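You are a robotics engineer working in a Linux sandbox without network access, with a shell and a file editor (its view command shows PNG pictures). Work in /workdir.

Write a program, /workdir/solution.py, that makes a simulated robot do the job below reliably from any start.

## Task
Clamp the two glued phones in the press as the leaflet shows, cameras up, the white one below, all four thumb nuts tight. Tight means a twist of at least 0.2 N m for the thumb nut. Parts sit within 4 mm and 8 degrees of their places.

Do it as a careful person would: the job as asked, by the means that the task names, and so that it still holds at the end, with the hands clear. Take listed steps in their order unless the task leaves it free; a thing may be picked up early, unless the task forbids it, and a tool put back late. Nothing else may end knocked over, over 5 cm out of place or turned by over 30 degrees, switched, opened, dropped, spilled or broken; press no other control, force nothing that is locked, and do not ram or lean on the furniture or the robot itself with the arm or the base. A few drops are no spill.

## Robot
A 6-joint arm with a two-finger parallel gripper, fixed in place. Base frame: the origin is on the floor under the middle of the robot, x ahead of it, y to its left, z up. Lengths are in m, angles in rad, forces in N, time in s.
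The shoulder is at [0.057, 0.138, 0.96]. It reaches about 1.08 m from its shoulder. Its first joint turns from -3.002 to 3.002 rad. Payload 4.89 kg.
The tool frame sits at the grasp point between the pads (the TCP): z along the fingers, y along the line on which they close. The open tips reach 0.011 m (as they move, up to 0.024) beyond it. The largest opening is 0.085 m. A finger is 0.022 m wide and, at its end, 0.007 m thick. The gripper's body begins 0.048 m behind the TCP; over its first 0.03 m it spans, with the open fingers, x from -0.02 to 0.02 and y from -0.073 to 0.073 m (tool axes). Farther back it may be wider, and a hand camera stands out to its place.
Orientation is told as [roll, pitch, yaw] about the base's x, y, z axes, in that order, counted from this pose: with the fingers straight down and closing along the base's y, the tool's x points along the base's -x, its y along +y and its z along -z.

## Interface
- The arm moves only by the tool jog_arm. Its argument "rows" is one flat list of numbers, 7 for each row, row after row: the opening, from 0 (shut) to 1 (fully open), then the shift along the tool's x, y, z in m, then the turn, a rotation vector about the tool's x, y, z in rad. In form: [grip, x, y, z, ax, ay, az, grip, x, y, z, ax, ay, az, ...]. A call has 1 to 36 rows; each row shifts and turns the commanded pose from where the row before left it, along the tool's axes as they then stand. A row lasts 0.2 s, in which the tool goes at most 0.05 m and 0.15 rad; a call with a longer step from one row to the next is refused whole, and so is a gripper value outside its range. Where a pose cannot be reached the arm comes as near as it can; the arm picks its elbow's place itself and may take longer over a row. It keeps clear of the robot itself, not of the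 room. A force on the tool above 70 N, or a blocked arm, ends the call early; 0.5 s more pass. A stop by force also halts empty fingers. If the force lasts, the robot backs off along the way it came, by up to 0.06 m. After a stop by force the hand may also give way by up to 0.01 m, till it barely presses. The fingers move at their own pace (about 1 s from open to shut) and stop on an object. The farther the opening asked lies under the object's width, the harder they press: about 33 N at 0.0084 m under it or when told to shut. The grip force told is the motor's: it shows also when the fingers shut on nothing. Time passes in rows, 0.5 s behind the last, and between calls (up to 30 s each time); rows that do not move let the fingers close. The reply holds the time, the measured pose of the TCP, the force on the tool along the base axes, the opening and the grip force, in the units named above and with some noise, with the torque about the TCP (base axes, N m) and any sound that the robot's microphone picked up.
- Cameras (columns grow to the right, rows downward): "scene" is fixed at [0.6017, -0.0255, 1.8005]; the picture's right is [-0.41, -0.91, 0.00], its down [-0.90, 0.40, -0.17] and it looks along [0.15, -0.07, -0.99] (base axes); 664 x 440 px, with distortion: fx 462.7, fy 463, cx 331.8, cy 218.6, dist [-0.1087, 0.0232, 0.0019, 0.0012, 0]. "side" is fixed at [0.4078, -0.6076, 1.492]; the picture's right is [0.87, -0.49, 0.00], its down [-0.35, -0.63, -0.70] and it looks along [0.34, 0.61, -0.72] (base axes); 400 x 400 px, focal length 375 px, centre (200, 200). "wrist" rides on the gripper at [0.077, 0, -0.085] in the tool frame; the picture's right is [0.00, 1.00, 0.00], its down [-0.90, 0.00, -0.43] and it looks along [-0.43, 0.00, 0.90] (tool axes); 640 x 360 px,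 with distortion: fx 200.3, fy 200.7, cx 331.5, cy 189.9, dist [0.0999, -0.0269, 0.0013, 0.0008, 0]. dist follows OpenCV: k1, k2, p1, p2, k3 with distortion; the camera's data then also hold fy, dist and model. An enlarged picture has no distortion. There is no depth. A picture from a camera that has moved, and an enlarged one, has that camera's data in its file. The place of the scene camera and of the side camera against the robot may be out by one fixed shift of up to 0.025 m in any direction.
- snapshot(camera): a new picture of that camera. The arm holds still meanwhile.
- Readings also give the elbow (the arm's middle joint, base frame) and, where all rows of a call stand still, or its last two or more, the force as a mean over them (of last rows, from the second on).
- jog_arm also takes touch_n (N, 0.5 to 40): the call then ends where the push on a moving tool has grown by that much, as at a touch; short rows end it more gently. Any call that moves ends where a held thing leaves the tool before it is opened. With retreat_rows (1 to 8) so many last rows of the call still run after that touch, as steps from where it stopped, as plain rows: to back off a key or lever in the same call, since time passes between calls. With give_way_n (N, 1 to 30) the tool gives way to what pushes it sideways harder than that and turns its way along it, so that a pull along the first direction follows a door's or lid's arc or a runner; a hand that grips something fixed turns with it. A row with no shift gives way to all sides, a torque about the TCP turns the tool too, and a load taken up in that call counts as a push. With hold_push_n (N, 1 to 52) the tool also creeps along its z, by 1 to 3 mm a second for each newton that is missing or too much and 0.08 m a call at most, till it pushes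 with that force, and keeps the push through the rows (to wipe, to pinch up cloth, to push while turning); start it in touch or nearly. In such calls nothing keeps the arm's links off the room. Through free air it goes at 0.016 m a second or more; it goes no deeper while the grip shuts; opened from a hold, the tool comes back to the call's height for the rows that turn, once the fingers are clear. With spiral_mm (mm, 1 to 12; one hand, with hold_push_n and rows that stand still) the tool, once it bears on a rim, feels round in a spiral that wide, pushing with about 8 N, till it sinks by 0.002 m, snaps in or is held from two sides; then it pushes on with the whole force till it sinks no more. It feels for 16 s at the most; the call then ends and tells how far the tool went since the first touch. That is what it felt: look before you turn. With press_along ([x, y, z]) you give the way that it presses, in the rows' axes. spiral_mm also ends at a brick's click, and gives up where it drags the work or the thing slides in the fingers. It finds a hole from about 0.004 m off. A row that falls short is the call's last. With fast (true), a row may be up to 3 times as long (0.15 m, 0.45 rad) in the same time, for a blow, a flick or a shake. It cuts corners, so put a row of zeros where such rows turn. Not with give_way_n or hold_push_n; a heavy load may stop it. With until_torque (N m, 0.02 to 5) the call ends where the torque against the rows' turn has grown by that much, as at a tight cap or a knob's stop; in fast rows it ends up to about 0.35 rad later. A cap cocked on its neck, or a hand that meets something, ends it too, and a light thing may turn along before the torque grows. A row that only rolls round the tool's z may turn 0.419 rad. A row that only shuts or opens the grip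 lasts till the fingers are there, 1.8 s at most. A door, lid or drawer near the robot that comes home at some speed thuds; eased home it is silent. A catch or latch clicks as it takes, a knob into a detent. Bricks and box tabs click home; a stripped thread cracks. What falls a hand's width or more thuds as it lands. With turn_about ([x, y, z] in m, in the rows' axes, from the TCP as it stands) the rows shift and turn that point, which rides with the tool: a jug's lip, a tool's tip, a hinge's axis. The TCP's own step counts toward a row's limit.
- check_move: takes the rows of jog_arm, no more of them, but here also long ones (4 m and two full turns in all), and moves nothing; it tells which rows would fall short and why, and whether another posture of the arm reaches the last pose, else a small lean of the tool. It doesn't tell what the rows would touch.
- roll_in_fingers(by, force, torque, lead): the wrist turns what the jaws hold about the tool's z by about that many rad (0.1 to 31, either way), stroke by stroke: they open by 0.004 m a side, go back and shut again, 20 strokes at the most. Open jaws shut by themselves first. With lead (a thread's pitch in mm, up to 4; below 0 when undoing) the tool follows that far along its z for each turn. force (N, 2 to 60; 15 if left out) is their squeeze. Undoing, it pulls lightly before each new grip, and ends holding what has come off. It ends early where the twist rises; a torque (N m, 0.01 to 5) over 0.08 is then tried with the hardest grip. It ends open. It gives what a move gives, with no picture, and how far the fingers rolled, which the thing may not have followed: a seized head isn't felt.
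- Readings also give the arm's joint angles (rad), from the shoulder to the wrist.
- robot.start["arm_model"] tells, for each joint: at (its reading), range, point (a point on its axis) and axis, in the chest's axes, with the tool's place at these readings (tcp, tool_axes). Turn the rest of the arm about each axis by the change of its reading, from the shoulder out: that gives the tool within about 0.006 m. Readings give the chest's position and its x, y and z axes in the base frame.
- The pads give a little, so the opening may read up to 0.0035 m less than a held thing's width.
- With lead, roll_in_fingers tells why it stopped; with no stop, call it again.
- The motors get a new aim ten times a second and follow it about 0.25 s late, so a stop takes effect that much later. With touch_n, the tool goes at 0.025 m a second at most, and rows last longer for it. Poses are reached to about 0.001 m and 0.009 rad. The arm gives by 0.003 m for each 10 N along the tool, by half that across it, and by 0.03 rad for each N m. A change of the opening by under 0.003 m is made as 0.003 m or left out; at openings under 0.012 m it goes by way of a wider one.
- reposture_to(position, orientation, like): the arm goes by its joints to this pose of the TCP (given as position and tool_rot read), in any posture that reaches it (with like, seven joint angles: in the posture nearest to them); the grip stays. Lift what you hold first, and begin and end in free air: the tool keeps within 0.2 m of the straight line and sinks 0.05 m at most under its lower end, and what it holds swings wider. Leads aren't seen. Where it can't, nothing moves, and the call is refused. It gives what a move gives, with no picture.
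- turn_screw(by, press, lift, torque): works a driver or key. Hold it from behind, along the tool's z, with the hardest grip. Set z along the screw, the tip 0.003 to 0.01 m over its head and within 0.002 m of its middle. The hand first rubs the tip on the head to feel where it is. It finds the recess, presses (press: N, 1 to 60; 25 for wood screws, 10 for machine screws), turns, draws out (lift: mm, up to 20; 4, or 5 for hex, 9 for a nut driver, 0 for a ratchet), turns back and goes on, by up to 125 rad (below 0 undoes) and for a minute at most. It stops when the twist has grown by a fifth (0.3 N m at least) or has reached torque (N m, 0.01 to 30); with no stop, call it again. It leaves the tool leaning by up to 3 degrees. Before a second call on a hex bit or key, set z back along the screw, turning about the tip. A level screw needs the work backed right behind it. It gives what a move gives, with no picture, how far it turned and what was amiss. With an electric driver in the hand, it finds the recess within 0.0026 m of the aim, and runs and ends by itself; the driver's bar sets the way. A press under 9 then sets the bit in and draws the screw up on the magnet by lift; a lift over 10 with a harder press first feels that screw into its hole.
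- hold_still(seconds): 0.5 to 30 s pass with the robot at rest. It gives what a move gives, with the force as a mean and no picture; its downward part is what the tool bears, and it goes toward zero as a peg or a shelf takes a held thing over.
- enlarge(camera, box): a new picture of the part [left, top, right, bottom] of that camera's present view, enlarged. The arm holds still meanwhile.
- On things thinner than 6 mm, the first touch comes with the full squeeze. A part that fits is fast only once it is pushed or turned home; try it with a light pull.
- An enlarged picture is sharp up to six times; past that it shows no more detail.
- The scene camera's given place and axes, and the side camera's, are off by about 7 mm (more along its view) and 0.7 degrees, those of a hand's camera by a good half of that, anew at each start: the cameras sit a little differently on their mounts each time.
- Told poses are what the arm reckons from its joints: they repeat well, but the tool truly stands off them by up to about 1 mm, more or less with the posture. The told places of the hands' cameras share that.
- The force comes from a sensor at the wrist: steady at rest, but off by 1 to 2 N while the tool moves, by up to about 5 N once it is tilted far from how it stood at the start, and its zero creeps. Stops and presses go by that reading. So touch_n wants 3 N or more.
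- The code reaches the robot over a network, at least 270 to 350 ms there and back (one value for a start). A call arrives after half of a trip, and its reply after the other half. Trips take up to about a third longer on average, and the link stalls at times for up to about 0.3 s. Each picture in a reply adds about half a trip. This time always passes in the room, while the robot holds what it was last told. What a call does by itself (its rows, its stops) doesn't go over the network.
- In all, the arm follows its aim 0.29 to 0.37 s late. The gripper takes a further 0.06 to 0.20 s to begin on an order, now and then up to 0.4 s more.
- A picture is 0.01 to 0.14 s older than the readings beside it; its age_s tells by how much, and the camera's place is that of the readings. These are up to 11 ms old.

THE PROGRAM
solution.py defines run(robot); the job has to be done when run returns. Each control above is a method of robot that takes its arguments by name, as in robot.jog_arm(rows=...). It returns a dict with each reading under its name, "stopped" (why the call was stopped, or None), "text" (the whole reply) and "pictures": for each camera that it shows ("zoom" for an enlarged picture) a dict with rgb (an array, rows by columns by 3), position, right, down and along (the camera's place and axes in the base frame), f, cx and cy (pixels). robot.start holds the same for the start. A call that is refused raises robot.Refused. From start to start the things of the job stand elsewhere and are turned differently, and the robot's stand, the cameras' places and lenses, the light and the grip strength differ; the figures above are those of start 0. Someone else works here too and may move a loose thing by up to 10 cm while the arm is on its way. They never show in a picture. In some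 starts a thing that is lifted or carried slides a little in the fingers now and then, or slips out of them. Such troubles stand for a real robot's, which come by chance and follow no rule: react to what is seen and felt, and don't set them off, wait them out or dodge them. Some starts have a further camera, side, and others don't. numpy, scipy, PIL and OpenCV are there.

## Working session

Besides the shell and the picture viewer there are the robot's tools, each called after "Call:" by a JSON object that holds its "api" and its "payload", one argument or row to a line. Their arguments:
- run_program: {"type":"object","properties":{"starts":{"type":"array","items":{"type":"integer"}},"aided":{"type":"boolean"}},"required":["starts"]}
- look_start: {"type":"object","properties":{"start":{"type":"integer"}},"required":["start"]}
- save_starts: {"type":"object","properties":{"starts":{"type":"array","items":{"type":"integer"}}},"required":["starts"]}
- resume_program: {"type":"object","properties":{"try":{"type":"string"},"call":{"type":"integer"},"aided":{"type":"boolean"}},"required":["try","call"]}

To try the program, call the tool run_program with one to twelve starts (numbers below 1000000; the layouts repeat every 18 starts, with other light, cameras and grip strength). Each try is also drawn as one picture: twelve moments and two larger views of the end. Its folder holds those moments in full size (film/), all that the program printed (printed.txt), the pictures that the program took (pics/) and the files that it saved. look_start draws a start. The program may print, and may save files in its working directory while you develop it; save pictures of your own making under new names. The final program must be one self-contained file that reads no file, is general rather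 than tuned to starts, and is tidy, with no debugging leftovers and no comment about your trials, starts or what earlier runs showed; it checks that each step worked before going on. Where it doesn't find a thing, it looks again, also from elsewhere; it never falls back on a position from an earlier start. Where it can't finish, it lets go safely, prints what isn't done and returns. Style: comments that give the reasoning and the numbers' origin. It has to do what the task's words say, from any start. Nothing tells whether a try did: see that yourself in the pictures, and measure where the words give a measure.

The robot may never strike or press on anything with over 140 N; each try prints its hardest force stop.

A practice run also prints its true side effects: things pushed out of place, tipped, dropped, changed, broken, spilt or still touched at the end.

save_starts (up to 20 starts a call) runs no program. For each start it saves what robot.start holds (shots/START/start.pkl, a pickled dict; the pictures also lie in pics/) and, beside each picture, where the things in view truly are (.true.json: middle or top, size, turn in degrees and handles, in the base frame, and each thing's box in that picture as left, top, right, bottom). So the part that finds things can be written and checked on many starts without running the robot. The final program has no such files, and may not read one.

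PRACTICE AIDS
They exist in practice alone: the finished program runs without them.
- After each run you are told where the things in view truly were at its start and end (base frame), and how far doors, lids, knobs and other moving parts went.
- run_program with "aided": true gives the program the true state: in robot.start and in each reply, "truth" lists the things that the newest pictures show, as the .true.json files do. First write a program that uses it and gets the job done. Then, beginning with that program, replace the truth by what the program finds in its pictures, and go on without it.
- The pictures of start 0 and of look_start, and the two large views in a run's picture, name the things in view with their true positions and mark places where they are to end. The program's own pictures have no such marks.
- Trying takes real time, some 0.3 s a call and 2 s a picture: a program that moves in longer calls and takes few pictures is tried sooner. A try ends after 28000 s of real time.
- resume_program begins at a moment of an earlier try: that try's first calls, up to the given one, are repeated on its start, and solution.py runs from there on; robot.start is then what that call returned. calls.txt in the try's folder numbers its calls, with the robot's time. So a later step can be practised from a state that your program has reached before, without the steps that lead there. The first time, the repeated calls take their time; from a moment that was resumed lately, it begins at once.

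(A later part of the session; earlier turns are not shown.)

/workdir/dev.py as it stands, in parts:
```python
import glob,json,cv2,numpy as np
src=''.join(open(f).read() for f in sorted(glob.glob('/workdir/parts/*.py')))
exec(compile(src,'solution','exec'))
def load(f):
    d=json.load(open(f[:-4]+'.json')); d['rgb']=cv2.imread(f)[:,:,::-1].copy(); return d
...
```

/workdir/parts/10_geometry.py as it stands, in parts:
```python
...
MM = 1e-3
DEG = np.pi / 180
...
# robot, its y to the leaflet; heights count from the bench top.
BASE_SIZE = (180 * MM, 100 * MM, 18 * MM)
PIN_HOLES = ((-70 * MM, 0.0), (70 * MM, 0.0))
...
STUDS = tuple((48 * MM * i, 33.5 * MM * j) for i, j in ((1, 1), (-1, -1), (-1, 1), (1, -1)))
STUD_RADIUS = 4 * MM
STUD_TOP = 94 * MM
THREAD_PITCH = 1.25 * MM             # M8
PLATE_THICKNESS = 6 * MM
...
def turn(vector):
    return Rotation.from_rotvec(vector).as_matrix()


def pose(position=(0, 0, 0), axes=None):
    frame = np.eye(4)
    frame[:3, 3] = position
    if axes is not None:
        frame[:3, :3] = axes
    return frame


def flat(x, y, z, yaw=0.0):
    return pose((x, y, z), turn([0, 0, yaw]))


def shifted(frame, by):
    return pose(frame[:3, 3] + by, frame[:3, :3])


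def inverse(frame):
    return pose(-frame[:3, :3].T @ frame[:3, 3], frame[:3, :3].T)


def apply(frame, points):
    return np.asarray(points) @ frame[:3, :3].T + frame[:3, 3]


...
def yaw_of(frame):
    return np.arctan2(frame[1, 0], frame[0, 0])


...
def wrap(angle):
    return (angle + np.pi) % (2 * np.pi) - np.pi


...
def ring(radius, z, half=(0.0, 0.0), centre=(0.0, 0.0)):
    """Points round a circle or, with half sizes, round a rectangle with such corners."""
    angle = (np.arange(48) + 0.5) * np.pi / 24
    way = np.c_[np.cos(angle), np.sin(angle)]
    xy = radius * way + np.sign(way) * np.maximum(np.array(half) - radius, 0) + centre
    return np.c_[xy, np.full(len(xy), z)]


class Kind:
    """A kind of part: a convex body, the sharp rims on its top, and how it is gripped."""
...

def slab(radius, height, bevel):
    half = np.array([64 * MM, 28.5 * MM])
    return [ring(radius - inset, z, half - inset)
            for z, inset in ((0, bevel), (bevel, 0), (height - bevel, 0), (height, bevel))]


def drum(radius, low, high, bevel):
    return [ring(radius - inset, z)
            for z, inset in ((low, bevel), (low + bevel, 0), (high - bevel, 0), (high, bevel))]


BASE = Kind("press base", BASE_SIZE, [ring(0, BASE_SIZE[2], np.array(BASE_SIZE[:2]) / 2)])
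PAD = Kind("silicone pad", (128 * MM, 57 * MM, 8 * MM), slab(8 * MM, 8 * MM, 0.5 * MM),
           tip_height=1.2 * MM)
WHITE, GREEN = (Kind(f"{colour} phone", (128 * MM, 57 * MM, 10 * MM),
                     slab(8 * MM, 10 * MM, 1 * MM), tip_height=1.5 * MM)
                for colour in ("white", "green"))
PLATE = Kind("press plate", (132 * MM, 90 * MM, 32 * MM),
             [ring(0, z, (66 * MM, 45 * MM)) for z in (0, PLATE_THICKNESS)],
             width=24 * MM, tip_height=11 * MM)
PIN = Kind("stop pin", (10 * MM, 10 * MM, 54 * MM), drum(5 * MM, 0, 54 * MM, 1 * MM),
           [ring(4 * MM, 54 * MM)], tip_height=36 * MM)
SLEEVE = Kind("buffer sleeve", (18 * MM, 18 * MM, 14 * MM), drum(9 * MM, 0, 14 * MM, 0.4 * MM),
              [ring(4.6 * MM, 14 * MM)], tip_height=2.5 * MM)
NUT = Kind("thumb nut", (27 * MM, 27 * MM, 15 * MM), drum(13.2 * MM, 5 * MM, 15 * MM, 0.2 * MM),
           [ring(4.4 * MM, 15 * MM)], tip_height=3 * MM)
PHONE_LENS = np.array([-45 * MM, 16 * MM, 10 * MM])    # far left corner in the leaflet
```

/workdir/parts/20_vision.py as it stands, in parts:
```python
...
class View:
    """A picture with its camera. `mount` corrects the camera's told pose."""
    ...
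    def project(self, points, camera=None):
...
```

View /workdir/v/a.png

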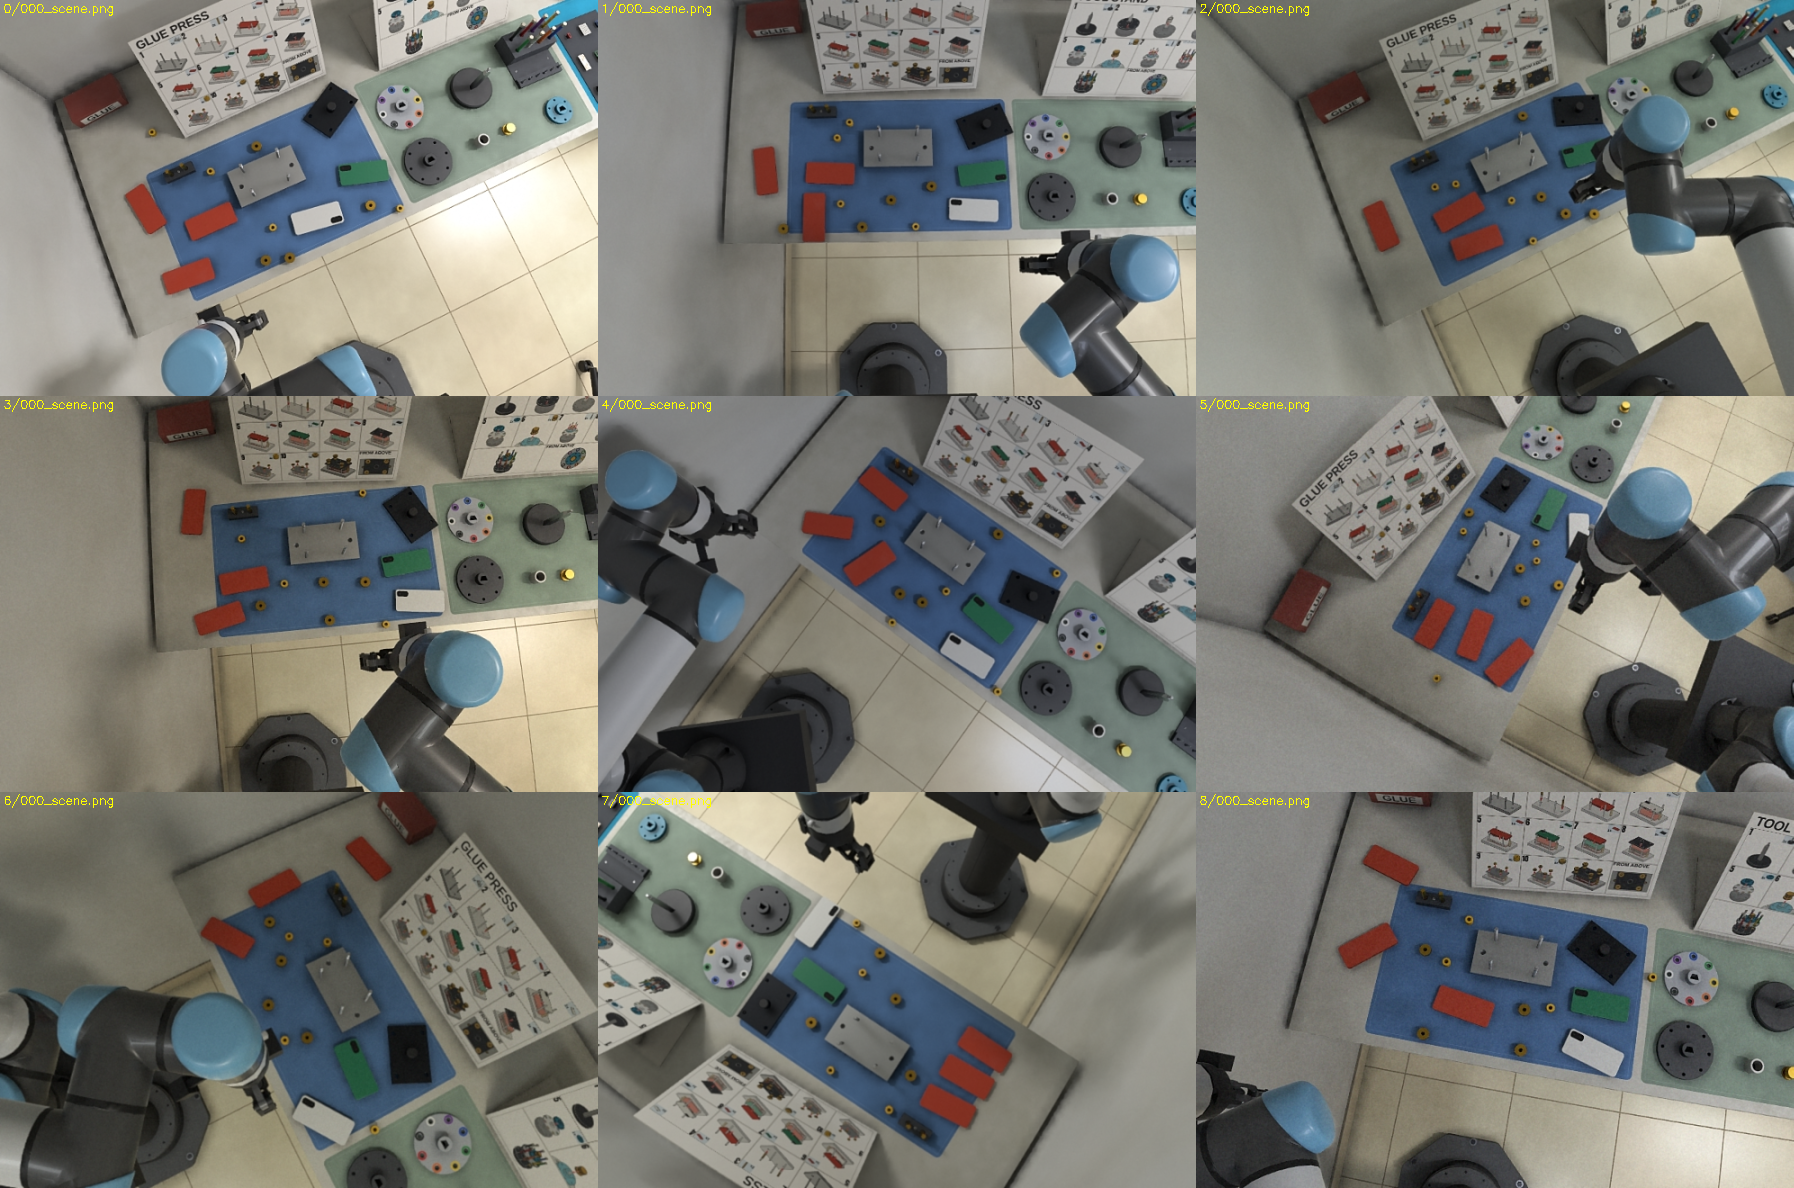

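View /workdir/v/b.png

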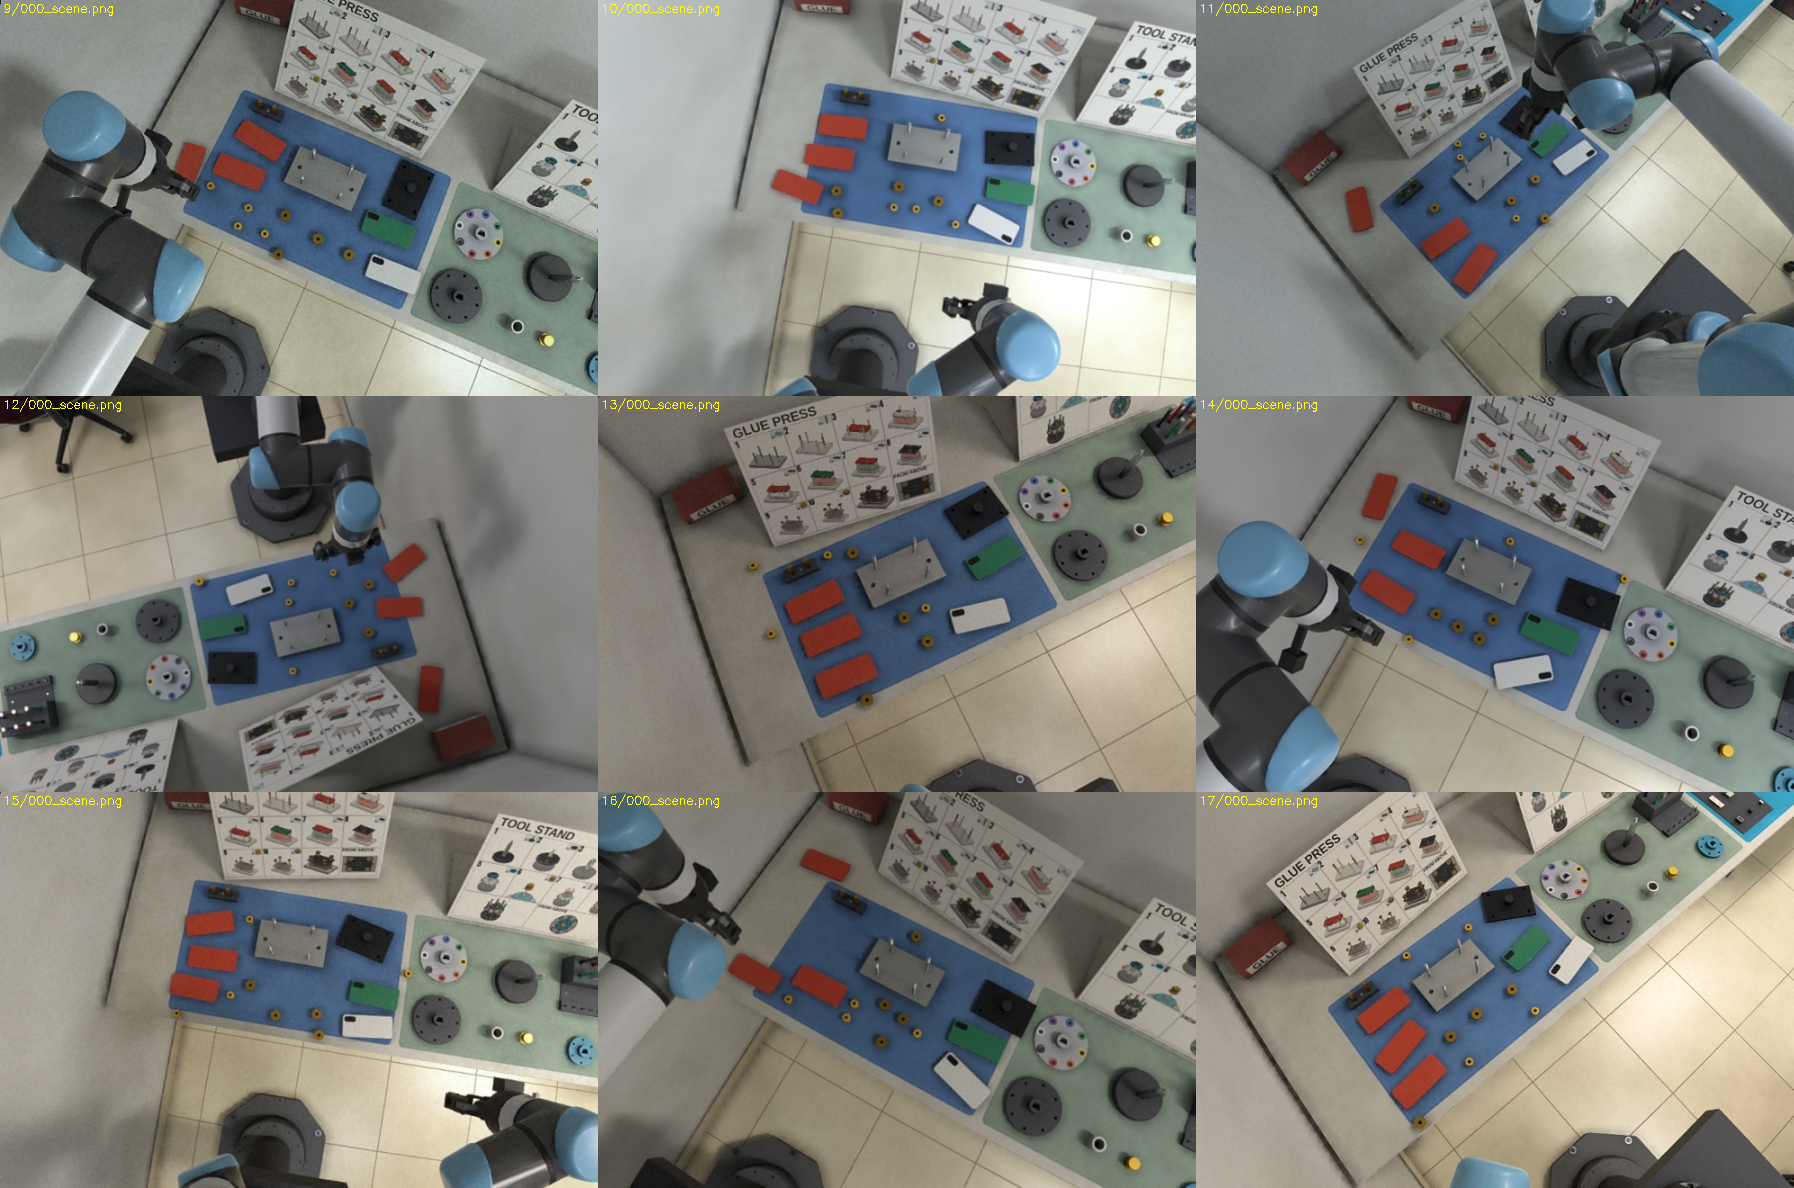

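```bash
cd /workdir && sed -n '/^def run/,$p' runs/007_start0/solution.py; cut -c1-220 runs/007_start0/printed.txt | head -40; sed -n '/^def run/,$p' runs/005_start0/solution.py
```

```text
def run(robot):
    a=Arm(robot); a.w=0
    def roll(by,g,lead=0,step=.41,**kw):
        n=int(np.ceil(abs(by)/step))
        t=time.time()
        a.now=robot.jog_arm(rows=[g,0,0,lead*by/n/6.283,0,0,by/n]*n,**kw); a.sync(); a.show('roll j6=%.3f %.0fs'%(a.now['joint angles'][-1],time.time()-t))
    def grip(g):
        t=time.time()
        a.now=robot.jog_arm(rows=[g,0,0,0,0,0,0]); a.show('grip %.0fs'%(time.time()-t))
    j=lambda:a.now['joint angles'][-1]
    for i in range(10):
        roll(2.9-j(),0,.00125,until_torque=.12)
        st=a.now['stopped']
        if st and 'torque' in st: break
        grip(.036/.085); roll(-2.9-j(),.036/.085); grip(0)
    a.now=robot.hold_still(seconds=.5); a.show('hold')
    grip(.036/.085); roll(-2.0-j(),.036/.085); grip(0)
    for i in range(22):
        a.now=robot.jog_arm(rows=[0,0,0,0,0,0,.03]*2+[0]*21); a.show('j6=%.3f'%j())
        if a.now['stopped']: break
    grip(.5)
    a.now=robot.jog_arm(rows=[.5,0,0,-.04,0,0,0])
roll j6=2.894 6s 328.3 [0.8739, -0.0776, 0.8453] [0.002, 0.005, 3.129] cmd [ 0.8739 -0.0776  0.8453] F [-0.3, -0.4, -0.7] [0.03, 0.07, 0.03] 0.0265 33.1 None
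grip 3s 329.9 [0.8739, -0.0776, 0.8453] [0.002, 0.004, 3.121] cmd [ 0.8739 -0.0776  0.8453] F [0.56, 0.22, 0.27] [-0.09, 0.07, 0.0] 0.0359 0.1 None
roll j6=-2.908 4s 333.8 [0.874, -0.0773, 0.8455] [-0.002, 0.002, 2.648] cmd [ 0.874  -0.0773  0.8455] F [0.5, 0.2, -0.3] [-0.03, 0.08, 0.01] 0.0359 0.0 None
grip 2s 335.4 [0.8739, -0.0775, 0.8455] [-0.002, 0.003, 2.642] cmd [ 0.874  -0.0773  0.8455] F [0.13, -0.42, 0.15] [-0.07, 0.06, -0.03] 0.0256 32.4 None
roll j6=2.899 10s 339.3 [0.8737, -0.0777, 0.844] [0.0, -0.002, 3.126] cmd [ 0.8737 -0.0777  0.844 ] F [-0.8, -2.1, 0.5] [-0.04, 0.1, 0.02] 0.0252 33.1 None
grip 2s 340.9 [0.8737, -0.0777, 0.844] [0.002, -0.002, 3.124] cmd [ 0.8737 -0.0777  0.844 ] F [0.45, -0.5, 0.19] [-0.01, 0.16, -0.01] 0.0359 0.1 None
roll j6=-2.902 2s 344.8 [0.8738, -0.0774, 0.8439] [0.002, 0.004, 2.644] cmd [ 0.8738 -0.0774  0.8439] F [0.3, 0.2, 0.6] [-0.03, 0.02, -0.01] 0.0359 0.1 None
grip 3s 346.5 [0.8738, -0.0776, 0.8441] [0.002, 0.005, 2.641] cmd [ 0.8738 -0.0774  0.8439] F [0.24, -0.16, 0.41] [-0.07, 0.0, 0.0] 0.0269 32.9 None
roll j6=2.896 10s 350.5 [0.8739, -0.0778, 0.8427] [0.0, -0.001, 3.129] cmd [ 0.8739 -0.0778  0.8427] F [0.1, 0.2, -0.4] [-0.06, 0.02, 0.03] 0.0269 33.6 None
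grip 2s 352.0 [0.8739, -0.0778, 0.8428] [0.0, -0.001, 3.129] cmd [ 0.8739 -0.0778  0.8427] F [0.09, 0.22, -0.38] [-0.04, 0.03, -0.01] 0.0363 0.1 None
roll j6=-2.897 3s 356.0 [0.8739, -0.0771, 0.843] [0.003, 0.003, 2.639] cmd [ 0.8739 -0.0771  0.843 ] F [0.7, 0.5, 0.3] [-0.07, 0.09, -0.01] 0.0367 0.0 None
grip 2s 357.5 [0.8737, -0.0776, 0.8428] [0.003, 0.002, 2.639] cmd [ 0.8739 -0.0771  0.843 ] F [0.39, -0.01, 0.29] [-0.06, 0.08, 0.0] 0.026 33.0 None
roll j6=2.906 12s 362.3 [0.8739, -0.0777, 0.8415] [0.0, -0.002, 3.117] cmd [ 0.8739 -0.0777  0.8415] F [0.2, 0.9, 3.1] [-0.13, 0.01, 0.02] 0.026 32.8 None
grip 3s 363.8 [0.874, -0.0776, 0.8406] [0.0, -0.002, 3.126] cmd [ 0.8739 -0.0777  0.8415] F [0.57, 0.45, 1.33] [-0.01, 0.09, 0.0] 0.0357 0.1 None
roll j6=-2.896 4s 367.9 [0.8743, -0.0774, 0.8408] [0.0, 0.004, 2.637] cmd [ 0.8743 -0.0774  0.8408] F [0.1, -0.1, 0.0] [0.02, 0.01, 0.0] 0.0357 0.1 None
grip 2s 369.5 [0.8742, -0.0777, 0.841] [0.002, 0.004, 2.637] cmd [ 0.8743 -0.0774  0.8408] F [-0.24, -0.8, 0.28] [-0.08, 0.05, -0.01] 0.026 32.7 None
roll j6=2.906 10s 373.8 [0.8732, -0.0775, 0.8398] [0.002, -0.002, 3.119] cmd [ 0.8732 -0.0775  0.8398] F [-4.6, -1.4, 1.0] [-0.02, 0.04, 0.01] 0.0252 32.7 None
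grip 3s 375.6 [0.8732, -0.0775, 0.8398] [0.002, -0.002, 3.116] cmd [ 0.8732 -0.0775  0.8398] F [0.58, 0.16, 0.3] [0.0, 0.06, -0.01] 0.0359 0.0 None
roll j6=-2.909 2s 379.5 [0.8743, -0.0774, 0.8395] [0.002, -0.002, 2.651] cmd [ 0.8743 -0.0774  0.8395] F [0.2, 0.3, 0.2] [-0.03, 0.01, 0.01] 0.0359 0.1 None
grip 2s 381.1 [0.8742, -0.0777, 0.8397] [0.003, -0.002, 2.651] cmd [ 0.8743 -0.0774  0.8395] F [-0.06, -0.43, 0.38] [-0.09, 0.03, 0.0] 0.0269 32.5 None
roll j6=2.904 8s 385.4 [0.8741, -0.0775, 0.8386] [-0.002, 0.0, 3.119] cmd [ 0.8741 -0.0775  0.8386] F [0.2, 0.3, 2.2] [-0.02, 0.03, 0.04] 0.0269 33.3 None
grip 2s 386.8 [0.874, -0.0777, 0.8377] [-0.002, 0.0, 3.128] cmd [ 0.8741 -0.0775  0.8386] F [0.36, 0.34, 0.72] [-0.01, 0.05, -0.02] 0.0363 0.0 None
roll j6=-2.901 3s 390.7 [0.8741, -0.0775, 0.838] [0.002, 0.001, 2.643] cmd [ 0.8741 -0.0775  0.838 ] F [0.7, 0.2, -0.3] [-0.03, 0.09, 0.01] 0.0367 0.0 None
grip 3s 392.2 [0.874, -0.0777, 0.8381] [0.002, 0.001, 2.639] cmd [ 0.8741 -0.0775  0.838 ] F [0.17, -0.26, -0.01] [-0.07, 0.14, 0.03] 0.026 33.5 None
roll j6=2.901 12s 396.2 [0.874, -0.0778, 0.8371] [0.0, 0.0, 3.123] cmd [ 0.874  -0.0778  0.8371] F [1.2, 0.3, 2.7] [-0.07, 0.15, 0.07] 0.026 33.1 None
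grip 3s 397.7 [0.8739, -0.0777, 0.8362] [0.0, 0.0, 3.121] cmd [ 0.874  -0.0778  0.8371] F [0.62, 0.33, 0.92] [-0.06, 0.05, -0.01] 0.0363 0.0 None
roll j6=-2.908 3s 401.7 [0.8741, -0.0774, 0.8367] [-0.002, 0.005, 2.648] cmd [ 0.8741 -0.0774  0.8367] F [0.7, 0.4, 0.0] [-0.06, 0.1, 0.02] 0.0363 0.0 None
grip 2s 403.4 [0.8739, -0.0777, 0.8366] [0.0, 0.005, 2.646] cmd [ 0.8741 -0.0774  0.8367] F [0.2, -0.31, 0.09] [-0.07, 0.12, -0.01] 0.0265 33.0 None
roll j6=-1.705 4s 405.3 [0.8738, -0.0778, 0.8364] [0.0, 0.002, 1.447] cmd [ 0.8738 -0.0778  0.8364] F [0.9, -0.3, 0.4] [0.03, 0.1, -0.06] 0.0248 32.7 stopped in row 4: the torque grew by the amount asked; the commanded p
hold 406.6 [0.8738, -0.0778, 0.8364] [-0.002, 0.002, 1.451] cmd [ 0.8738 -0.0778  0.8364] F [-0.06, 0.52, 0.29] [-0.07, 0.0, 0.01] 0.0248 32.7 None
grip 3s 408.2 [0.8738, -0.0778, 0.8364] [-0.002, 0.002, 1.451] cmd [ 0.8738 -0.0778  0.8364] F [0.02, 0.57, 0.21] [-0.07, 0.02, 0.01] 0.0359 0.0 None
roll j6=-2.000 1s 409.3 [0.8738, -0.0778, 0.8364] [-0.002, 0.002, 1.74] cmd [ 0.8738 -0.0778  0.8364] F [0.7, 0.6, 0.0] [-0.08, 0.1, 0.01] 0.0359 0.1 None
grip 2s 410.8 [0.8738, -0.0778, 0.8366] [-0.002, 0.002, 1.738] cmd [ 0.8738 -0.0778  0.8364] F [0.87, 0.61, 0.09] [-0.07, 0.18, -0.04] 0.0269 33.0 None
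j6=-1.941 412.8 [0.8738, -0.0778, 0.8365] [-0.002, 0.002, 1.681] cmd [ 0.8738 -0.0778  0.8364] F [0.64, 0.51, 0.19] [-0.13, 0.04, 0.01] 0.0269 32.6 None
j6=-1.881 414.7 [0.8738, -0.0778, 0.8365] [-0.002, 0.004, 1.623] cmd [ 0.8738 -0.0778  0.8364] F [0.17, 0.58, 0.63] [-0.07, 0.08, 0.08] 0.0269 33.5 None
j6=-1.824 416.7 [0.8738, -0.0778, 0.8365] [-0.002, 0.004, 1.564] cmd [ 0.8738 -0.0778  0.8364] F [0.0, 0.26, 0.35] [-0.06, 0.02, 0.05] 0.0269 32.6 None
j6=-1.759 418.6 [0.8738, -0.0778, 0.8365] [0.0, 0.003, 1.501] cmd [ 0.8738 -0.0778  0.8364] F [0.89, 0.48, 0.31] [-0.1, 0.12, 0.07] 0.0269 33.0 None
j6=-1.702 420.6 [0.8738, -0.0778, 0.8365] [-0.002, 0.003, 1.443] cmd [ 0.8738 -0.0778  0.8364] F [0.21, 0.47, 0.5] [-0.1, -0.03, 0.02] 0.0269 32.9 None
j6=-1.639 422.5 [0.8738, -0.0778, 0.8365] [-0.002, 0.003, 1.381] cmd [ 0.8738 -0.0778  0.8364] F [0.52, 0.39, 0.22] [-0.05, 0.1, 0.07] 0.0269 32.5 None
j6=-1.583 424.4 [0.8738, -0.0778, 0.8365] [-0.002, 0.003, 1.324] cmd [ 0.8738 -0.0778  0.8364] F [0.08, 0.57, 0.49] [-0.07, 0.05, 0.09] 0.0269 33.0 None
def run(robot):
    a=Arm(robot); T=robot.start['truth']
    get=lambda n:[t for t in T if n in t['name']]
    B=np.array([.8407,-.0297]); H=-np.pi/2; TZ=.73
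    def at(u,v): return B+[v,-u]
    def pics(z=[270,190,390,300]):
        robot.enlarge(camera='wrist',box=z)
    def pick(t,yaw,w,tipz,pre,off=0):
        c=np.array(t['centre'][:2])
        a.w=pre
        a.go([*a.p[:2],.88]); a.go([*c,.88],yaw); a.go([*c,tipz+tip(w)+.04]); pics([230,120,430,260])
        a.go([*c,tipz+tip(w)],step=.01,touch_n=5); a.show('down')
        a.grip(0); a.show('grip')
        a.go([*c,.87],step=.03); a.show('lift')
    def lower(xy,z0,z1,**kw):
        a.go([*xy,z0]); a.show('hover')
        a.go([*xy,z1],step=.0015,touch_n=4); a.show('low'); print('   ',a.now['text'].split('\n')[0] if a.now['stopped'] else '')
        a.now=robot.hold_still(seconds=.5); a.show('held')
    a.go([.7,0,.95],0); a.go([*B,.86],H); a.grip(0)
    a.go([*B,.785]); a.show('pre'); a.go([*B,.76],step=.001,touch_n=3); a.show('touch'); print(a.now['text'])
    a.now=robot.hold_still(seconds=.5); a.show('held')
    a.go(a.p+[0,0,.005]); a.show('up5'); a.go(a.p+[0,0,.005]); a.show('up5')
    for t,u in zip(get('pin'),(.07,-.07)):
        pick(t,0,.01,.788-.016,.03)
        a.go([*at(u,0),.87],H); pics([280,170,385,290]); lower(at(u,0),.748+.038+.0244+.008,.79)
        pics([280,170,385,290]); a.grip(.025); a.go(a.p+[0,0,.05])
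    pads=get('pad');ph=get('phone');z=.748
    for t,h in ((pads[0],.008),(ph[0],.01),(pads[1],.008),(ph[1],.01),(pads[2],.008)):
        y=np.radians(t['yaw'])
        if 'pad' in t['name']: y=(y+np.pi/2+np.pi/2)%np.pi-np.pi
        if t is pads[2]: y=np.radians(10)
        pick(t,y,.057,TZ+.0015,.072)
        a.go([*B,.87],H); robot.enlarge(camera='wrist',box=[200,90,460,290])
        a.go([*B,.84],step=.005,touch_n=4); a.show('mid')
        lower(B,a.p[2],z+.01); z+=h
        robot.enlarge(camera='wrist',box=[200,90,460,290]); a.grip(.068); a.go([*a.p[:2],.87])
    t=get('plate')[0]
    pick(t,np.radians(t['yaw']),.022,TZ+.012,.04)
    a.go([*a.p[:2],.88]);a.go([*B,.88],H); robot.enlarge(camera='wrist',box=[180,80,480,300]); lower(B,.868,z+.02)
    robot.enlarge(camera='wrist',box=[180,80,480,300]); a.grip(.04); a.go([*a.p[:2],.88])
    robot.enlarge(camera='wrist',box=[200,90,460,290])
    t=get('sleeve')[3]
    pick(t,H,.018,TZ+.003,.035); a.go([*at(.048,.0335),.87],H); pics([280,190,385,270]); lower(at(.048,.0335),.86,.81)
    pics([280,190,385,270]);a.grip(.03); a.go([*a.p[:2],.88])
    t=get('nut')[0]
    pick(t,H,.027,TZ+.003,.045); a.go([*at(.048,.0335),.87],H); pics([280,190,385,270]); lower(at(.048,.0335),.86,.83)
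    pics([280,190,385,270])
```

```bash
cd /workdir && cut -c1-200 runs/008_start0/printed.txt | head -20; python3 -c "
import pickle,numpy as np
for i in range(18):
    s=pickle.load(open(f'shots/{i}/start.pkl','rb'))
    w=s['pictures']['wrist'];c=s['pictures']['scene']
    print(i,s['position'],s['tool_rot'],s['joint angles'],s['chest position'],np.round(c['position'],2),c['rgb'].shape,w['rgb'].shape,round(w['f']),round(c['f']))
"
```

```text
[(-90.0, 0.808), (-76.0, 0.82)]
0.12 419.9 0.017 2 the twist at the wrist rose to the torque asked for 0.038 [0.8741, -0.0778, 0.8365] [(-90.0, 0.808), (-81.0, 0.82)] [] False
0.2 437.6 1.326 3 the twist at the wrist rose to the torque asked for 0.038 [0.8741, -0.0776, 0.8363] [(-90.0, 0.808), (175.0, 0.82)] [] False
0.25 451.3 0.017 2 the twist at the wrist rose to the torque asked for 0.038 [0.8741, -0.0776, 0.8364] [(-90.0, 0.808), (175.0, 0.82)] [] False
0.3 464.7 0.017 2 the twist at the wrist rose to the torque asked for 0.038 [0.8741, -0.0776, 0.8365] [(-90.0, 0.808), (175.0, 0.82)] [] False
0.3 477.8 0.0 2 the twist at the wrist rose to the torque asked for 0.038 [0.874, -0.0776, 0.8365] [(-90.0, 0.808), (175.0, 0.82)] [] False
0.35 491.0 0.0 2 the twist at the wrist rose to the torque asked for 0.038 [0.8741, -0.0776, 0.8365] [(-90.0, 0.808), (175.0, 0.82)] [] False
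0.4 504.5 0.0 2 the twist at the wrist rose to the torque asked for 0.038 [0.8742, -0.0776, 0.8366] [(-90.0, 0.808), (175.0, 0.82)] [] False
0.5 514.4 2.007 2 None 0.0376 [0.8746, -0.0775, 0.8361] [(-90.0, 0.808), (175.0, 0.82)] [] False
0.6 539.3 2.007 2 None 0.0397 [0.8744, -0.0776, 0.8359] [(-90.0, 0.808), (174.0, 0.82)] [] False
0.8 564.3 2.007 3 None 0.0399 [0.874, -0.0778, 0.8357] [(-90.0, 0.808), (175.0, 0.82)] [] False
1.0 589.5 2.007 3 None 0.0399 [0.8739, -0.078, 0.836] [(-90.0, 0.808), (174.0, 0.82)] [] False
0 [0.5412, 0.1467, 1.0081] [0.002, 0.0, 0.002] [0.024, 0.038, 0.0, 1.883, 1.922, 1.569, 0.024] [-0.0, 0.0001, 0.9599] [ 0.6  -0.03  1.8 ] (440, 664, 3) (360, 640, 3) 200 463
1 [0.4894, -0.3047, 1.0481] [-0.002, 0.0, 0.0] [-0.874, 0.066, 0.0, 1.745, 1.813, 1.573, -0.873] [0.0, -0.0001, 0.9601] [ 0.51 -0.01  1.79] (440, 664, 3) (360, 640, 3) 200 448
2 [0.5338, -0.0655, 1.0188] [0.0, 0.0, 0.0] [-0.422, -0.03, 0.0, 1.923, 1.894, 1.571, -0.422] [-0.0001, 0.0002, 0.9602] [0.44 0.2  1.76] (440, 664, 3) (360, 640, 3) 200 443
3 [0.5013, -0.268, 1.0725] [0.002, 0.002, 0.002] [-0.808, 0.031, 0.0, 1.719, 1.749, 1.571, -0.81] [0.0001, 0.0001, 0.9601] [ 0.54 -0.11  1.77] (440, 664, 3) (360, 640, 3) 200 435
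4 [0.5341, -0.1703, 1.0013] [0.0, 0.0, 0.0] [-0.614, 0.047, 0.0, 1.894, 1.939, 1.571, -0.613] [0.0001, -0.0, 0.96] [ 0.29 -0.46  1.76] (440, 664, 3) (360, 640, 3) 200 454
5 [0.5566, -0.0667, 1.0712] [0.0, 0.0, 0.0] [-0.405, -0.007, 0.0, 1.761, 1.754, 1.571, -0.405] [-0.0001, 0.0001, 0.9602] [0.61 0.16 1.7 ] (440, 664, 3) (360, 640, 3) 200 410
6 [0.4836, -0.14, 1.0665] [0.0, 0.0, 0.0] [-0.625, -0.141, 0.0, 1.897, 1.758, 1.571, -0.625] [-0.0, 0.0001, 0.96] [ 0.51 -0.23  1.76] (440, 664, 3) (360, 640, 3) 200 496
7 [0.5151, -0.2063, 0.9998] [-0.002, -0.002, 0.002] [-0.696, 0.038, 0.0, 1.906, 1.946, 1.571, -0.698] [-0.0001, -0.0001, 0.96] [0.75 0.07 1.74] (440, 664, 3) (360, 640, 3) 200 455
8 [0.3229, 0.3473, 1.0229] [0.0, 0.0, 0.0] [0.609, -0.143, 0.0, 2.012, 1.871, 1.571, 0.609] [0.0, -0.0002, 0.9599] [ 0.39 -0.02  1.76] (440, 664, 3) (360, 640, 3) 200 522
9 [0.5495, 0.1096, 1.0442] [0.0, 0.0, 0.002] [-0.051, 0.01, 0.0, 1.817, 1.827, 1.571, -0.051] [-0.0001, 0.0002, 0.9599] [ 0.5  -0.17  1.74] (440, 664, 3) (360, 640, 3) 200 445
10 [0.4413, -0.2174, 0.9901] [-0.002, 0.0, 0.0] [-0.827, -0.103, 0.0, 2.068, 1.965, 1.573, -0.827] [-0.0001, 0.0, 0.9601] [ 0.55 -0.04  1.75] (440, 664, 3) (360, 640, 3) 200 428
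11 [0.5824, -0.0925, 1.041] [0.0, 0.002, 0.0] [-0.431, 0.082, 0.0, 1.749, 1.829, 1.571, -0.431] [-0.0, -0.0002, 0.96] [0.35 0.26 1.7 ] (440, 664, 3) (360, 640, 3) 200 403
12 [0.6251, 0.0409, 1.0501] [0.0, -0.002, 0.002] [-0.168, 0.161, 0.0, 1.635, 1.798, 1.571, -0.168] [0.0001, -0.0001, 0.9598] [ 0.9  -0.12  2.1 ] (440, 664, 3) (360, 640, 3) 200 537
13 [0.3506, 0.3192, 1.0541] [0.0, -0.002, 0.0] [0.517, -0.173, 0.0, 1.957, 1.784, 1.571, 0.517] [0.0002, -0.0001, 0.96] [0.42 0.13 1.75] (440, 664, 3) (360, 640, 3) 200 510
14 [0.5603, -0.0226, 1.0758] [0.0, 0.0, 0.0] [-0.316, -0.009, 0.0, 1.752, 1.744, 1.571, -0.316] [0.0002, -0.0001, 0.9599] [ 0.51 -0.3   1.76] (440, 664, 3) (360, 640, 3) 200 503
15 [0.4421, -0.3745, 1.0214] [0.002, 0.0, 0.0] [-1.028, 0.105, 0.0, 1.773, 1.878, 1.571, -1.028] [0.0001, 0.0002, 0.9601] [ 0.51 -0.04  1.73] (440, 664, 3) (360, 640, 3) 200 421
16 [0.6041, 0.1535, 1.0469] [0.0, 0.002, 0.0] [0.035, 0.161, 0.0, 1.644, 1.803, 1.571, 0.035] [-0.0001, -0.0002, 0.9601] [ 0.46 -0.28  1.75] (440, 664, 3) (360, 640, 3) 200 484
17 [0.3812, 0.4099, 1.022] [-0.002, 0.0, 0.0] [0.646, 0.072, 0.0, 1.81, 1.881, 1.573, 0.646] [0.0, 0.0002, 0.9598] [0.42 0.19 1.76] (440, 664, 3) (360, 640, 3) 200 475
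```

```bash
cd /workdir && cat > t6.py <<'EOF'
import pickle,json,numpy as np,glob
def arm(az,r,z):
    W=np.array([.06+r*np.cos(az),r*np.sin(az),z+.242]);q=az-np.arcsin(.134/r);n=np.array([-np.sin(q),np.cos(q),0]);f=np.array([np.cos(q),np.sin(q),0])
    P=W-.134*n-.1*0*f+np.array([0,0,0.])
    # wrist 2 above W by 0, wrist 1 100mm up
    return W,n,f
for i in range(18):
    s=pickle.load(open(f'shots/{i}/start.pkl','rb'));c=np.array(s['pictures']['scene']['position'])
    T=json.load(open(f'shots/{i}/pics/000_scene.true.json'))['things']
    P=np.array([t['centre'] for t in T]);mid=P.mean(0);h=np.arctan2(mid[1],mid[0]-.06)
    out=[]
    for d in (-80,-60,-40,-20,0,20,40):
        az=h+np.radians(d);r=.28;z=.98
        W,n,f=arm(az,r,z)
        pts=np.array([W+[0,0,.06],W-[0,0,.24],W-.1*f,W-.1*f-.134*n])
        best=9
        for p in P:
            u=(p-c)/np.linalg.norm(p-c);v=pts-c;best=min(best,np.linalg.norm(v-np.outer(v@u,u),axis=1).min())
        out.append(round(best,2))
    print(i,np.round(np.degrees(h)),out,'rmin',np.round(np.hypot(P[:,0]-.06,P[:,1]).min(),2),len(P))
EOF
python3 t6.py
```

```text
0 1.0 [np.float64(0.47), np.float64(0.41), np.float64(0.33), np.float64(0.3), np.float64(0.27), np.float64(0.31), np.float64(0.38)] rmin 0.56 16
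1 4.0 [np.float64(0.42), np.float64(0.35), np.float64(0.28), np.float64(0.22), np.float64(0.21), np.float64(0.23), np.float64(0.29)] rmin 0.53 16
2 5.0 [np.float64(0.38), np.float64(0.31), np.float64(0.24), np.float64(0.17), np.float64(0.14), np.float64(0.16), np.float64(0.23)] rmin 0.47 16
3 -11.0 [np.float64(0.45), np.float64(0.39), np.float64(0.32), np.float64(0.26), np.float64(0.24), np.float64(0.25), np.float64(0.31)] rmin 0.56 16
4 -56.0 [np.float64(0.46), np.float64(0.4), np.float64(0.33), np.float64(0.26), np.float64(0.24), np.float64(0.28), np.float64(0.34)] rmin 0.54 16
5 -8.0 [np.float64(0.5), np.float64(0.43), np.float64(0.35), np.float64(0.29), np.float64(0.26), np.float64(0.27), np.float64(0.32)] rmin 0.55 16
6 2.0 [np.float64(0.39), np.float64(0.33), np.float64(0.26), np.float64(0.21), np.float64(0.2), np.float64(0.23), np.float64(0.29)] rmin 0.51 16
7 2.0 [np.float64(0.5), np.float64(0.4), np.float64(0.32), np.float64(0.28), np.float64(0.29), np.float64(0.34), np.float64(0.41)] rmin 0.53 16
8 1.0 [np.float64(0.31), np.float64(0.25), np.float64(0.18), np.float64(0.12), np.float64(0.1), np.float64(0.13), np.float64(0.21)] rmin 0.44 16
9 -6.0 [np.float64(0.4), np.float64(0.33), np.float64(0.27), np.float64(0.2), np.float64(0.19), np.float64(0.22), np.float64(0.3)] rmin 0.47 16
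10 -3.0 [np.float64(0.45), np.float64(0.39), np.float64(0.32), np.float64(0.25), np.float64(0.23), np.float64(0.24), np.float64(0.31)] rmin 0.54 16
11 1.0 [np.float64(0.35), np.float64(0.29), np.float64(0.22), np.float64(0.16), np.float64(0.1), np.float64(0.09), np.float64(0.14)] rmin 0.42 16
12 -1.0 [np.float64(0.47), np.float64(0.39), np.float64(0.33), np.float64(0.32), np.float64(0.3), np.float64(0.32), np.float64(0.38)] rmin 0.53 16
13 6.0 [np.float64(0.38), np.float64(0.31), np.float64(0.25), np.float64(0.17), np.float64(0.15), np.float64(0.15), np.float64(0.21)] rmin 0.48 16
14 -7.0 [np.float64(0.45), np.float64(0.39), np.float64(0.31), np.float64(0.25), np.float64(0.26), np.float64(0.3), np.float64(0.38)] rmin 0.56 16
15 5.0 [np.float64(0.38), np.float64(0.31), np.float64(0.24), np.float64(0.18), np.float64(0.19), np.float64(0.2), np.float64(0.25)] rmin 0.47 16
16 -8.0 [np.float64(0.42), np.float64(0.36), np.float64(0.29), np.float64(0.22), np.float64(0.2), np.float64(0.24), np.float64(0.3)] rmin 0.55 16
17 5.0 [np.float64(0.4), np.float64(0.34), np.float64(0.28), np.float64(0.2), np.float64(0.17), np.float64(0.19), np.float64(0.23)] rmin 0.54 16
```

```bash
cd /workdir && cat > build.py <<'EOF'
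import glob,sys,re
files=sorted(glob.glob('/workdir/parts/*.py'))
src='\n\n'.join(open(f).read().strip('\n')+'\n' for f in files)
extra=[a for a in sys.argv[1:] if a.endswith('.py')]
if 'final' in sys.argv:
    src=''.join(l for l in src.splitlines(True) if '#DBG' not in l)
    src=re.sub(r'\n{4,}','\n\n\n',src)
for e in extra: src+='\n\n'+open(e).read()
open('/workdir/solution.py','w').write(src)
compile(src,'solution.py','exec'); print(len(src.splitlines()),'lines')
EOF
python3 - <<'EOF'
import re
p='/workdir/parts/10_geometry.py';s=open(p).read()
s=s.replace("STUD_TOP = 94 * MM","STUD_TOP = 93 * MM")
a=s.index("def slab(");b=s.index("PHONE_LENS")
s=s[:a]+'''def slab(radius, height, bevel):
    half = np.array([64 * MM, 28.5 * MM])
    return [ring(radius - inset, z, half - inset)
            for z, inset in ((0, bevel), (bevel, 0), (height - bevel, 0), (height, bevel))]


def drum(radius, low, high, bevel):
    return [ring(radius - inset, z)
            for z, inset in ((low, bevel), (low + bevel, 0), (high - bevel, 0), (high, bevel))]


def in_mm(*sizes):
    return np.array(sizes) * MM


BASE = Kind("press base", BASE_SIZE, [ring(0, BASE_SIZE[2], BASE_SIZE[:2] / 2)])
PAD = Kind("silicone pad", in_mm(128, 57, 8), slab(*in_mm(7, 8, 1)),
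           width=55 * MM, tip_height=1.5 * MM)
WHITE, GREEN = (Kind(f"{colour} phone", in_mm(128, 57, 10), slab(*in_mm(7.5, 10, 1.8)),
                     tip_height=1.7 * MM) for colour in ("white", "green"))
PLATE = Kind("press plate", in_mm(132, 90, 32),
             [ring(0, z, in_mm(66, 45.2)) for z in (0, PLATE_THICKNESS)],
             [ring(5.1 * MM, PLATE_THICKNESS, centre=stud) for stud in STUDS],
             width=24 * MM, tip_height=11 * MM)
PIN = Kind("stop pin", in_mm(10, 10, 54), drum(*in_mm(5, 0, 54, 1.2)),
           [ring(3.7 * MM, 54 * MM)], tip_height=36 * MM)
SLEEVE = Kind("buffer sleeve", in_mm(18, 18, 14), drum(*in_mm(9.1, 0, 14, 0.8)),
              [ring(4.4 * MM, 14 * MM)], tip_height=2.5 * MM)
NUT = Kind("thumb nut", in_mm(27, 27, 15), drum(*in_mm(13.1, 5, 15, 0.4)),
           [ring(4.3 * MM, 15 * MM)], width=26 * MM, tip_height=3 * MM)
'''+s[b:]
s=s.replace("BASE_SIZE = (180 * MM, 100 * MM, 18 * MM)","BASE_SIZE = np.array([180.3, 100.3, 18]) * MM")
open(p,'w').write(s)
EOF
cat > parts/40_arm.py <<'EOF'
# ---------------------------------------------------------------- the arm

DOWN = np.diag([-1.0, 1.0, -1.0])    # the tool's axes, straight down at yaw 0
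FULL_OPENING = 85 * MM
ROLL_LIMIT = 2.9                     # the last joint ends at 3.05


def tip_reach(opening):
    """How far the tips stand beyond the TCP: 11 mm open, 24 mm shut, on 57.5 mm links."""
    return np.sqrt((57.5 * MM) ** 2 - (opening / 2 - 5.7 * MM) ** 2) - 33 * MM


def hand_pose(position, yaw, lean=(0, 0, 0)):
    return pose(position, turn(lean) @ turn([0, 0, yaw]) @ DOWN)


def yaw_and_lean(hand):
    """The inverse of hand_pose."""
    axis = np.cross([0, 0, -1], hand[:3, 2])
    lean = axis / max(np.linalg.norm(axis), 1e-9) * np.arccos(np.clip(-hand[2, 2], -1, 1))
    return yaw_of(turn(-lean) @ hand[:3, :3] @ DOWN), lean


class Arm:
    """Moves the hand to poses. jog_arm takes steps, so the commanded pose is kept here."""

    def __init__(self, robot):
        self.robot = robot
        self.reading = robot.start
        self.aim = self.measured()
        self.opening = FULL_OPENING
        model = robot.start["arm_model"]
        column, shoulder, _, elbow, wrist, knuckle, flange = np.array(model["point"])
        across = np.array(model["axis"][1])
        self.shoulder = column + robot.start["chest position"]
        self.offset = (knuckle - column) @ across
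        self.span = sum(np.linalg.norm(np.cross(link, across))
                        for link in (elbow - shoulder, wrist - elbow))
        roll_axis = np.array(model["axis"][6])
        self.wrist_link = np.linalg.norm(np.cross(flange - knuckle, roll_axis))
        self.hand_length = (model["tcp"] - knuckle) @ roll_axis

    def measured(self):
        axes = Rotation.from_euler("xyz", self.reading["tool_rot"]).as_matrix() @ DOWN
        return pose(self.reading["position"], axes)

    def posture(self, hand):
        """For a pose of the hand: the reach to spare, and the first and last joint's angle."""
        z = hand[:3, 2]
        wrist = hand[:3, 3] - self.hand_length * z - self.shoulder
        radius = max(np.hypot(*wrist[:2]), self.offset)
        first = np.arctan2(wrist[1], wrist[0]) - np.arcsin(self.offset / radius)
        across = np.array([-np.sin(first), np.cos(first), 0])
        link = np.cross(z, across)
        end = wrist - self.offset * across - self.wrist_link * link / np.linalg.norm(link)
        last = np.arctan2(np.cross(across, hand[:3, 1]) @ z, across @ hand[:3, 1])
        return self.span - np.linalg.norm(end), first, last

    def bearing(self, point):
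        """The direction of a point from the arm's first axis."""
        return np.arctan2(point[1] - self.shoulder[1], point[0] - self.shoulder[0])

    def within_reach(self, hand):
        """The pose, drawn in towards the robot and off the last joint's stop if need be."""
        bearing = self.bearing(hand[:3, 3])
        while self.posture(hand)[0] < 8 * MM:
            hand = shifted(hand, -4 * MM * np.array([np.cos(bearing), np.sin(bearing), 0]))
        last = self.posture(hand)[2]
        return hand @ flat(0, 0, 0, np.clip(last, -3.0, 3.0) - last)

    def send(self, poses, **guards):
        """Go through the poses, a row each. Gives why the arm stopped, or None."""
        for first in range(0, len(poses), 36):
            rows = []
            for goal in poses[first:first + 36]:
                step = inverse(self.aim) @ goal
                rows += [self.opening / FULL_OPENING, *step[:3, 3],
                         *Rotation.from_matrix(step[:3, :3]).as_rotvec()]
                self.aim = goal
            self.reading = self.robot.jog_arm(rows=[float(value) for value in rows], **guards)
            if self.reading["stopped"]:
                break
        # A stop resets the commanded pose unseen, and so does a row that falls short.
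        off = inverse(self.aim) @ self.measured()
        if (self.reading["stopped"] or np.linalg.norm(off[:3, 3]) > 3 * MM
                or Rotation.from_matrix(off[:3, :3]).magnitude() > 0.03):
            self.aim = self.measured()
        return self.reading["stopped"]

    def move(self, goal, step=40 * MM, **guards):
        """Go straight to a pose, turning the way round that the last joint allows."""
        ends = (self.aim, goal)
        (yaw, lean), (last_yaw, last_lean) = map(yaw_and_lean, ends)
        start_twist, end_twist = (first - last for _, first, last in map(self.posture, ends))
        swing = end_twist - start_twist
        swing += wrap(last_yaw - yaw - swing)
        way = goal[:3, 3] - self.aim[:3, 3]
        length = np.linalg.norm(way)
        angle = np.hypot(swing, np.linalg.norm(last_lean - lean))
        count = int(max(length / step, angle / 0.135)) + 1
        shares = list(np.arange(1, count + 1) / count)
        # A long row is only followed to 1 mm; after a last row of 4 mm it is 0.2 mm.
        if length / count > 8 * MM:
            shares.insert(-1, 1 - 4 * MM / length)
        return self.send([hand_pose(self.aim[:3, 3] + share * way, yaw + share * swing,
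                                    lean + share * (last_lean - lean)) for share in shares],
                         **guards)

    def grip(self, opening):
        self.opening = float(np.clip(opening, 0, FULL_OPENING))
        return self.send([self.aim])

    def width(self):
        return self.reading["gripper_width"]
EOF
cat > exp_survey.py <<'EOF'
def run(robot):
    arm=Arm(robot); T=robot.start['truth']
    mid=np.mean([t['centre'] for t in T],0); h=arm.bearing(mid)
    az=h-50*DEG
    arm.move(hand_pose([*(arm.shoulder[:2]+.38*np.array([np.cos(az),np.sin(az)])),.98],az))
    print(arm.reading['joint angles'],arm.posture(arm.aim),arm.reading['stopped'],arm.reading['position'],np.round(arm.aim[:3,3],4))
    v=View(robot.snapshot(camera='scene')['pictures']['scene'],np.eye(4))
    yaw=[t['yaw'] for t in T if 'pin' in t['name']]; yaw=yaw[0]*DEG if yaw else -np.pi/2
    S=flat(mid[0],mid[1],.73,yaw)
    uv=v.project(apply(S,[(u,w,0) for u in(-.45,.42) for w in(-.27,.36)]))
    lo=np.clip(uv.min(0),0,[664,440]);hi=np.clip(uv.max(0),0,[664,440]);sz=(hi-lo)
    print(lo,hi)
    for i in (0,1):
        for j in (0,1):
            a=lo+sz*np.array([i,j])*.45;b=a+sz*.55
            r=robot.enlarge(camera='scene',box=[int(x) for x in(*a,*b)])
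            print(r['pictures']['zoom']['rgb'].shape,r['pictures']['zoom']['f'])
    # wrist looks at some parts
    seen=set()
    for t in T:
        n=t['name']
        if n in seen and 'phone' not in n: continue
        seen.add(n)
        c=np.array(t['centre']);b=arm.bearing(c)
        y=b if t['size'][0]==t['size'][1] else b+(t['yaw']*DEG-b+np.pi/2)%np.pi-np.pi/2
        arm.move(arm.within_reach(hand_pose([c[0],c[1],.9],y)))
        r=robot.enlarge(camera='wrist',box=[200,70,460,260])
        print(n,arm.reading['stopped'],arm.reading['joint angles'][-1],np.round(arm.posture(arm.aim),3),np.round((arm.measured()-arm.aim)[:3,3]*1000,1))
EOF
python3 build.py exp_survey.py
```

```text
455 lines
```

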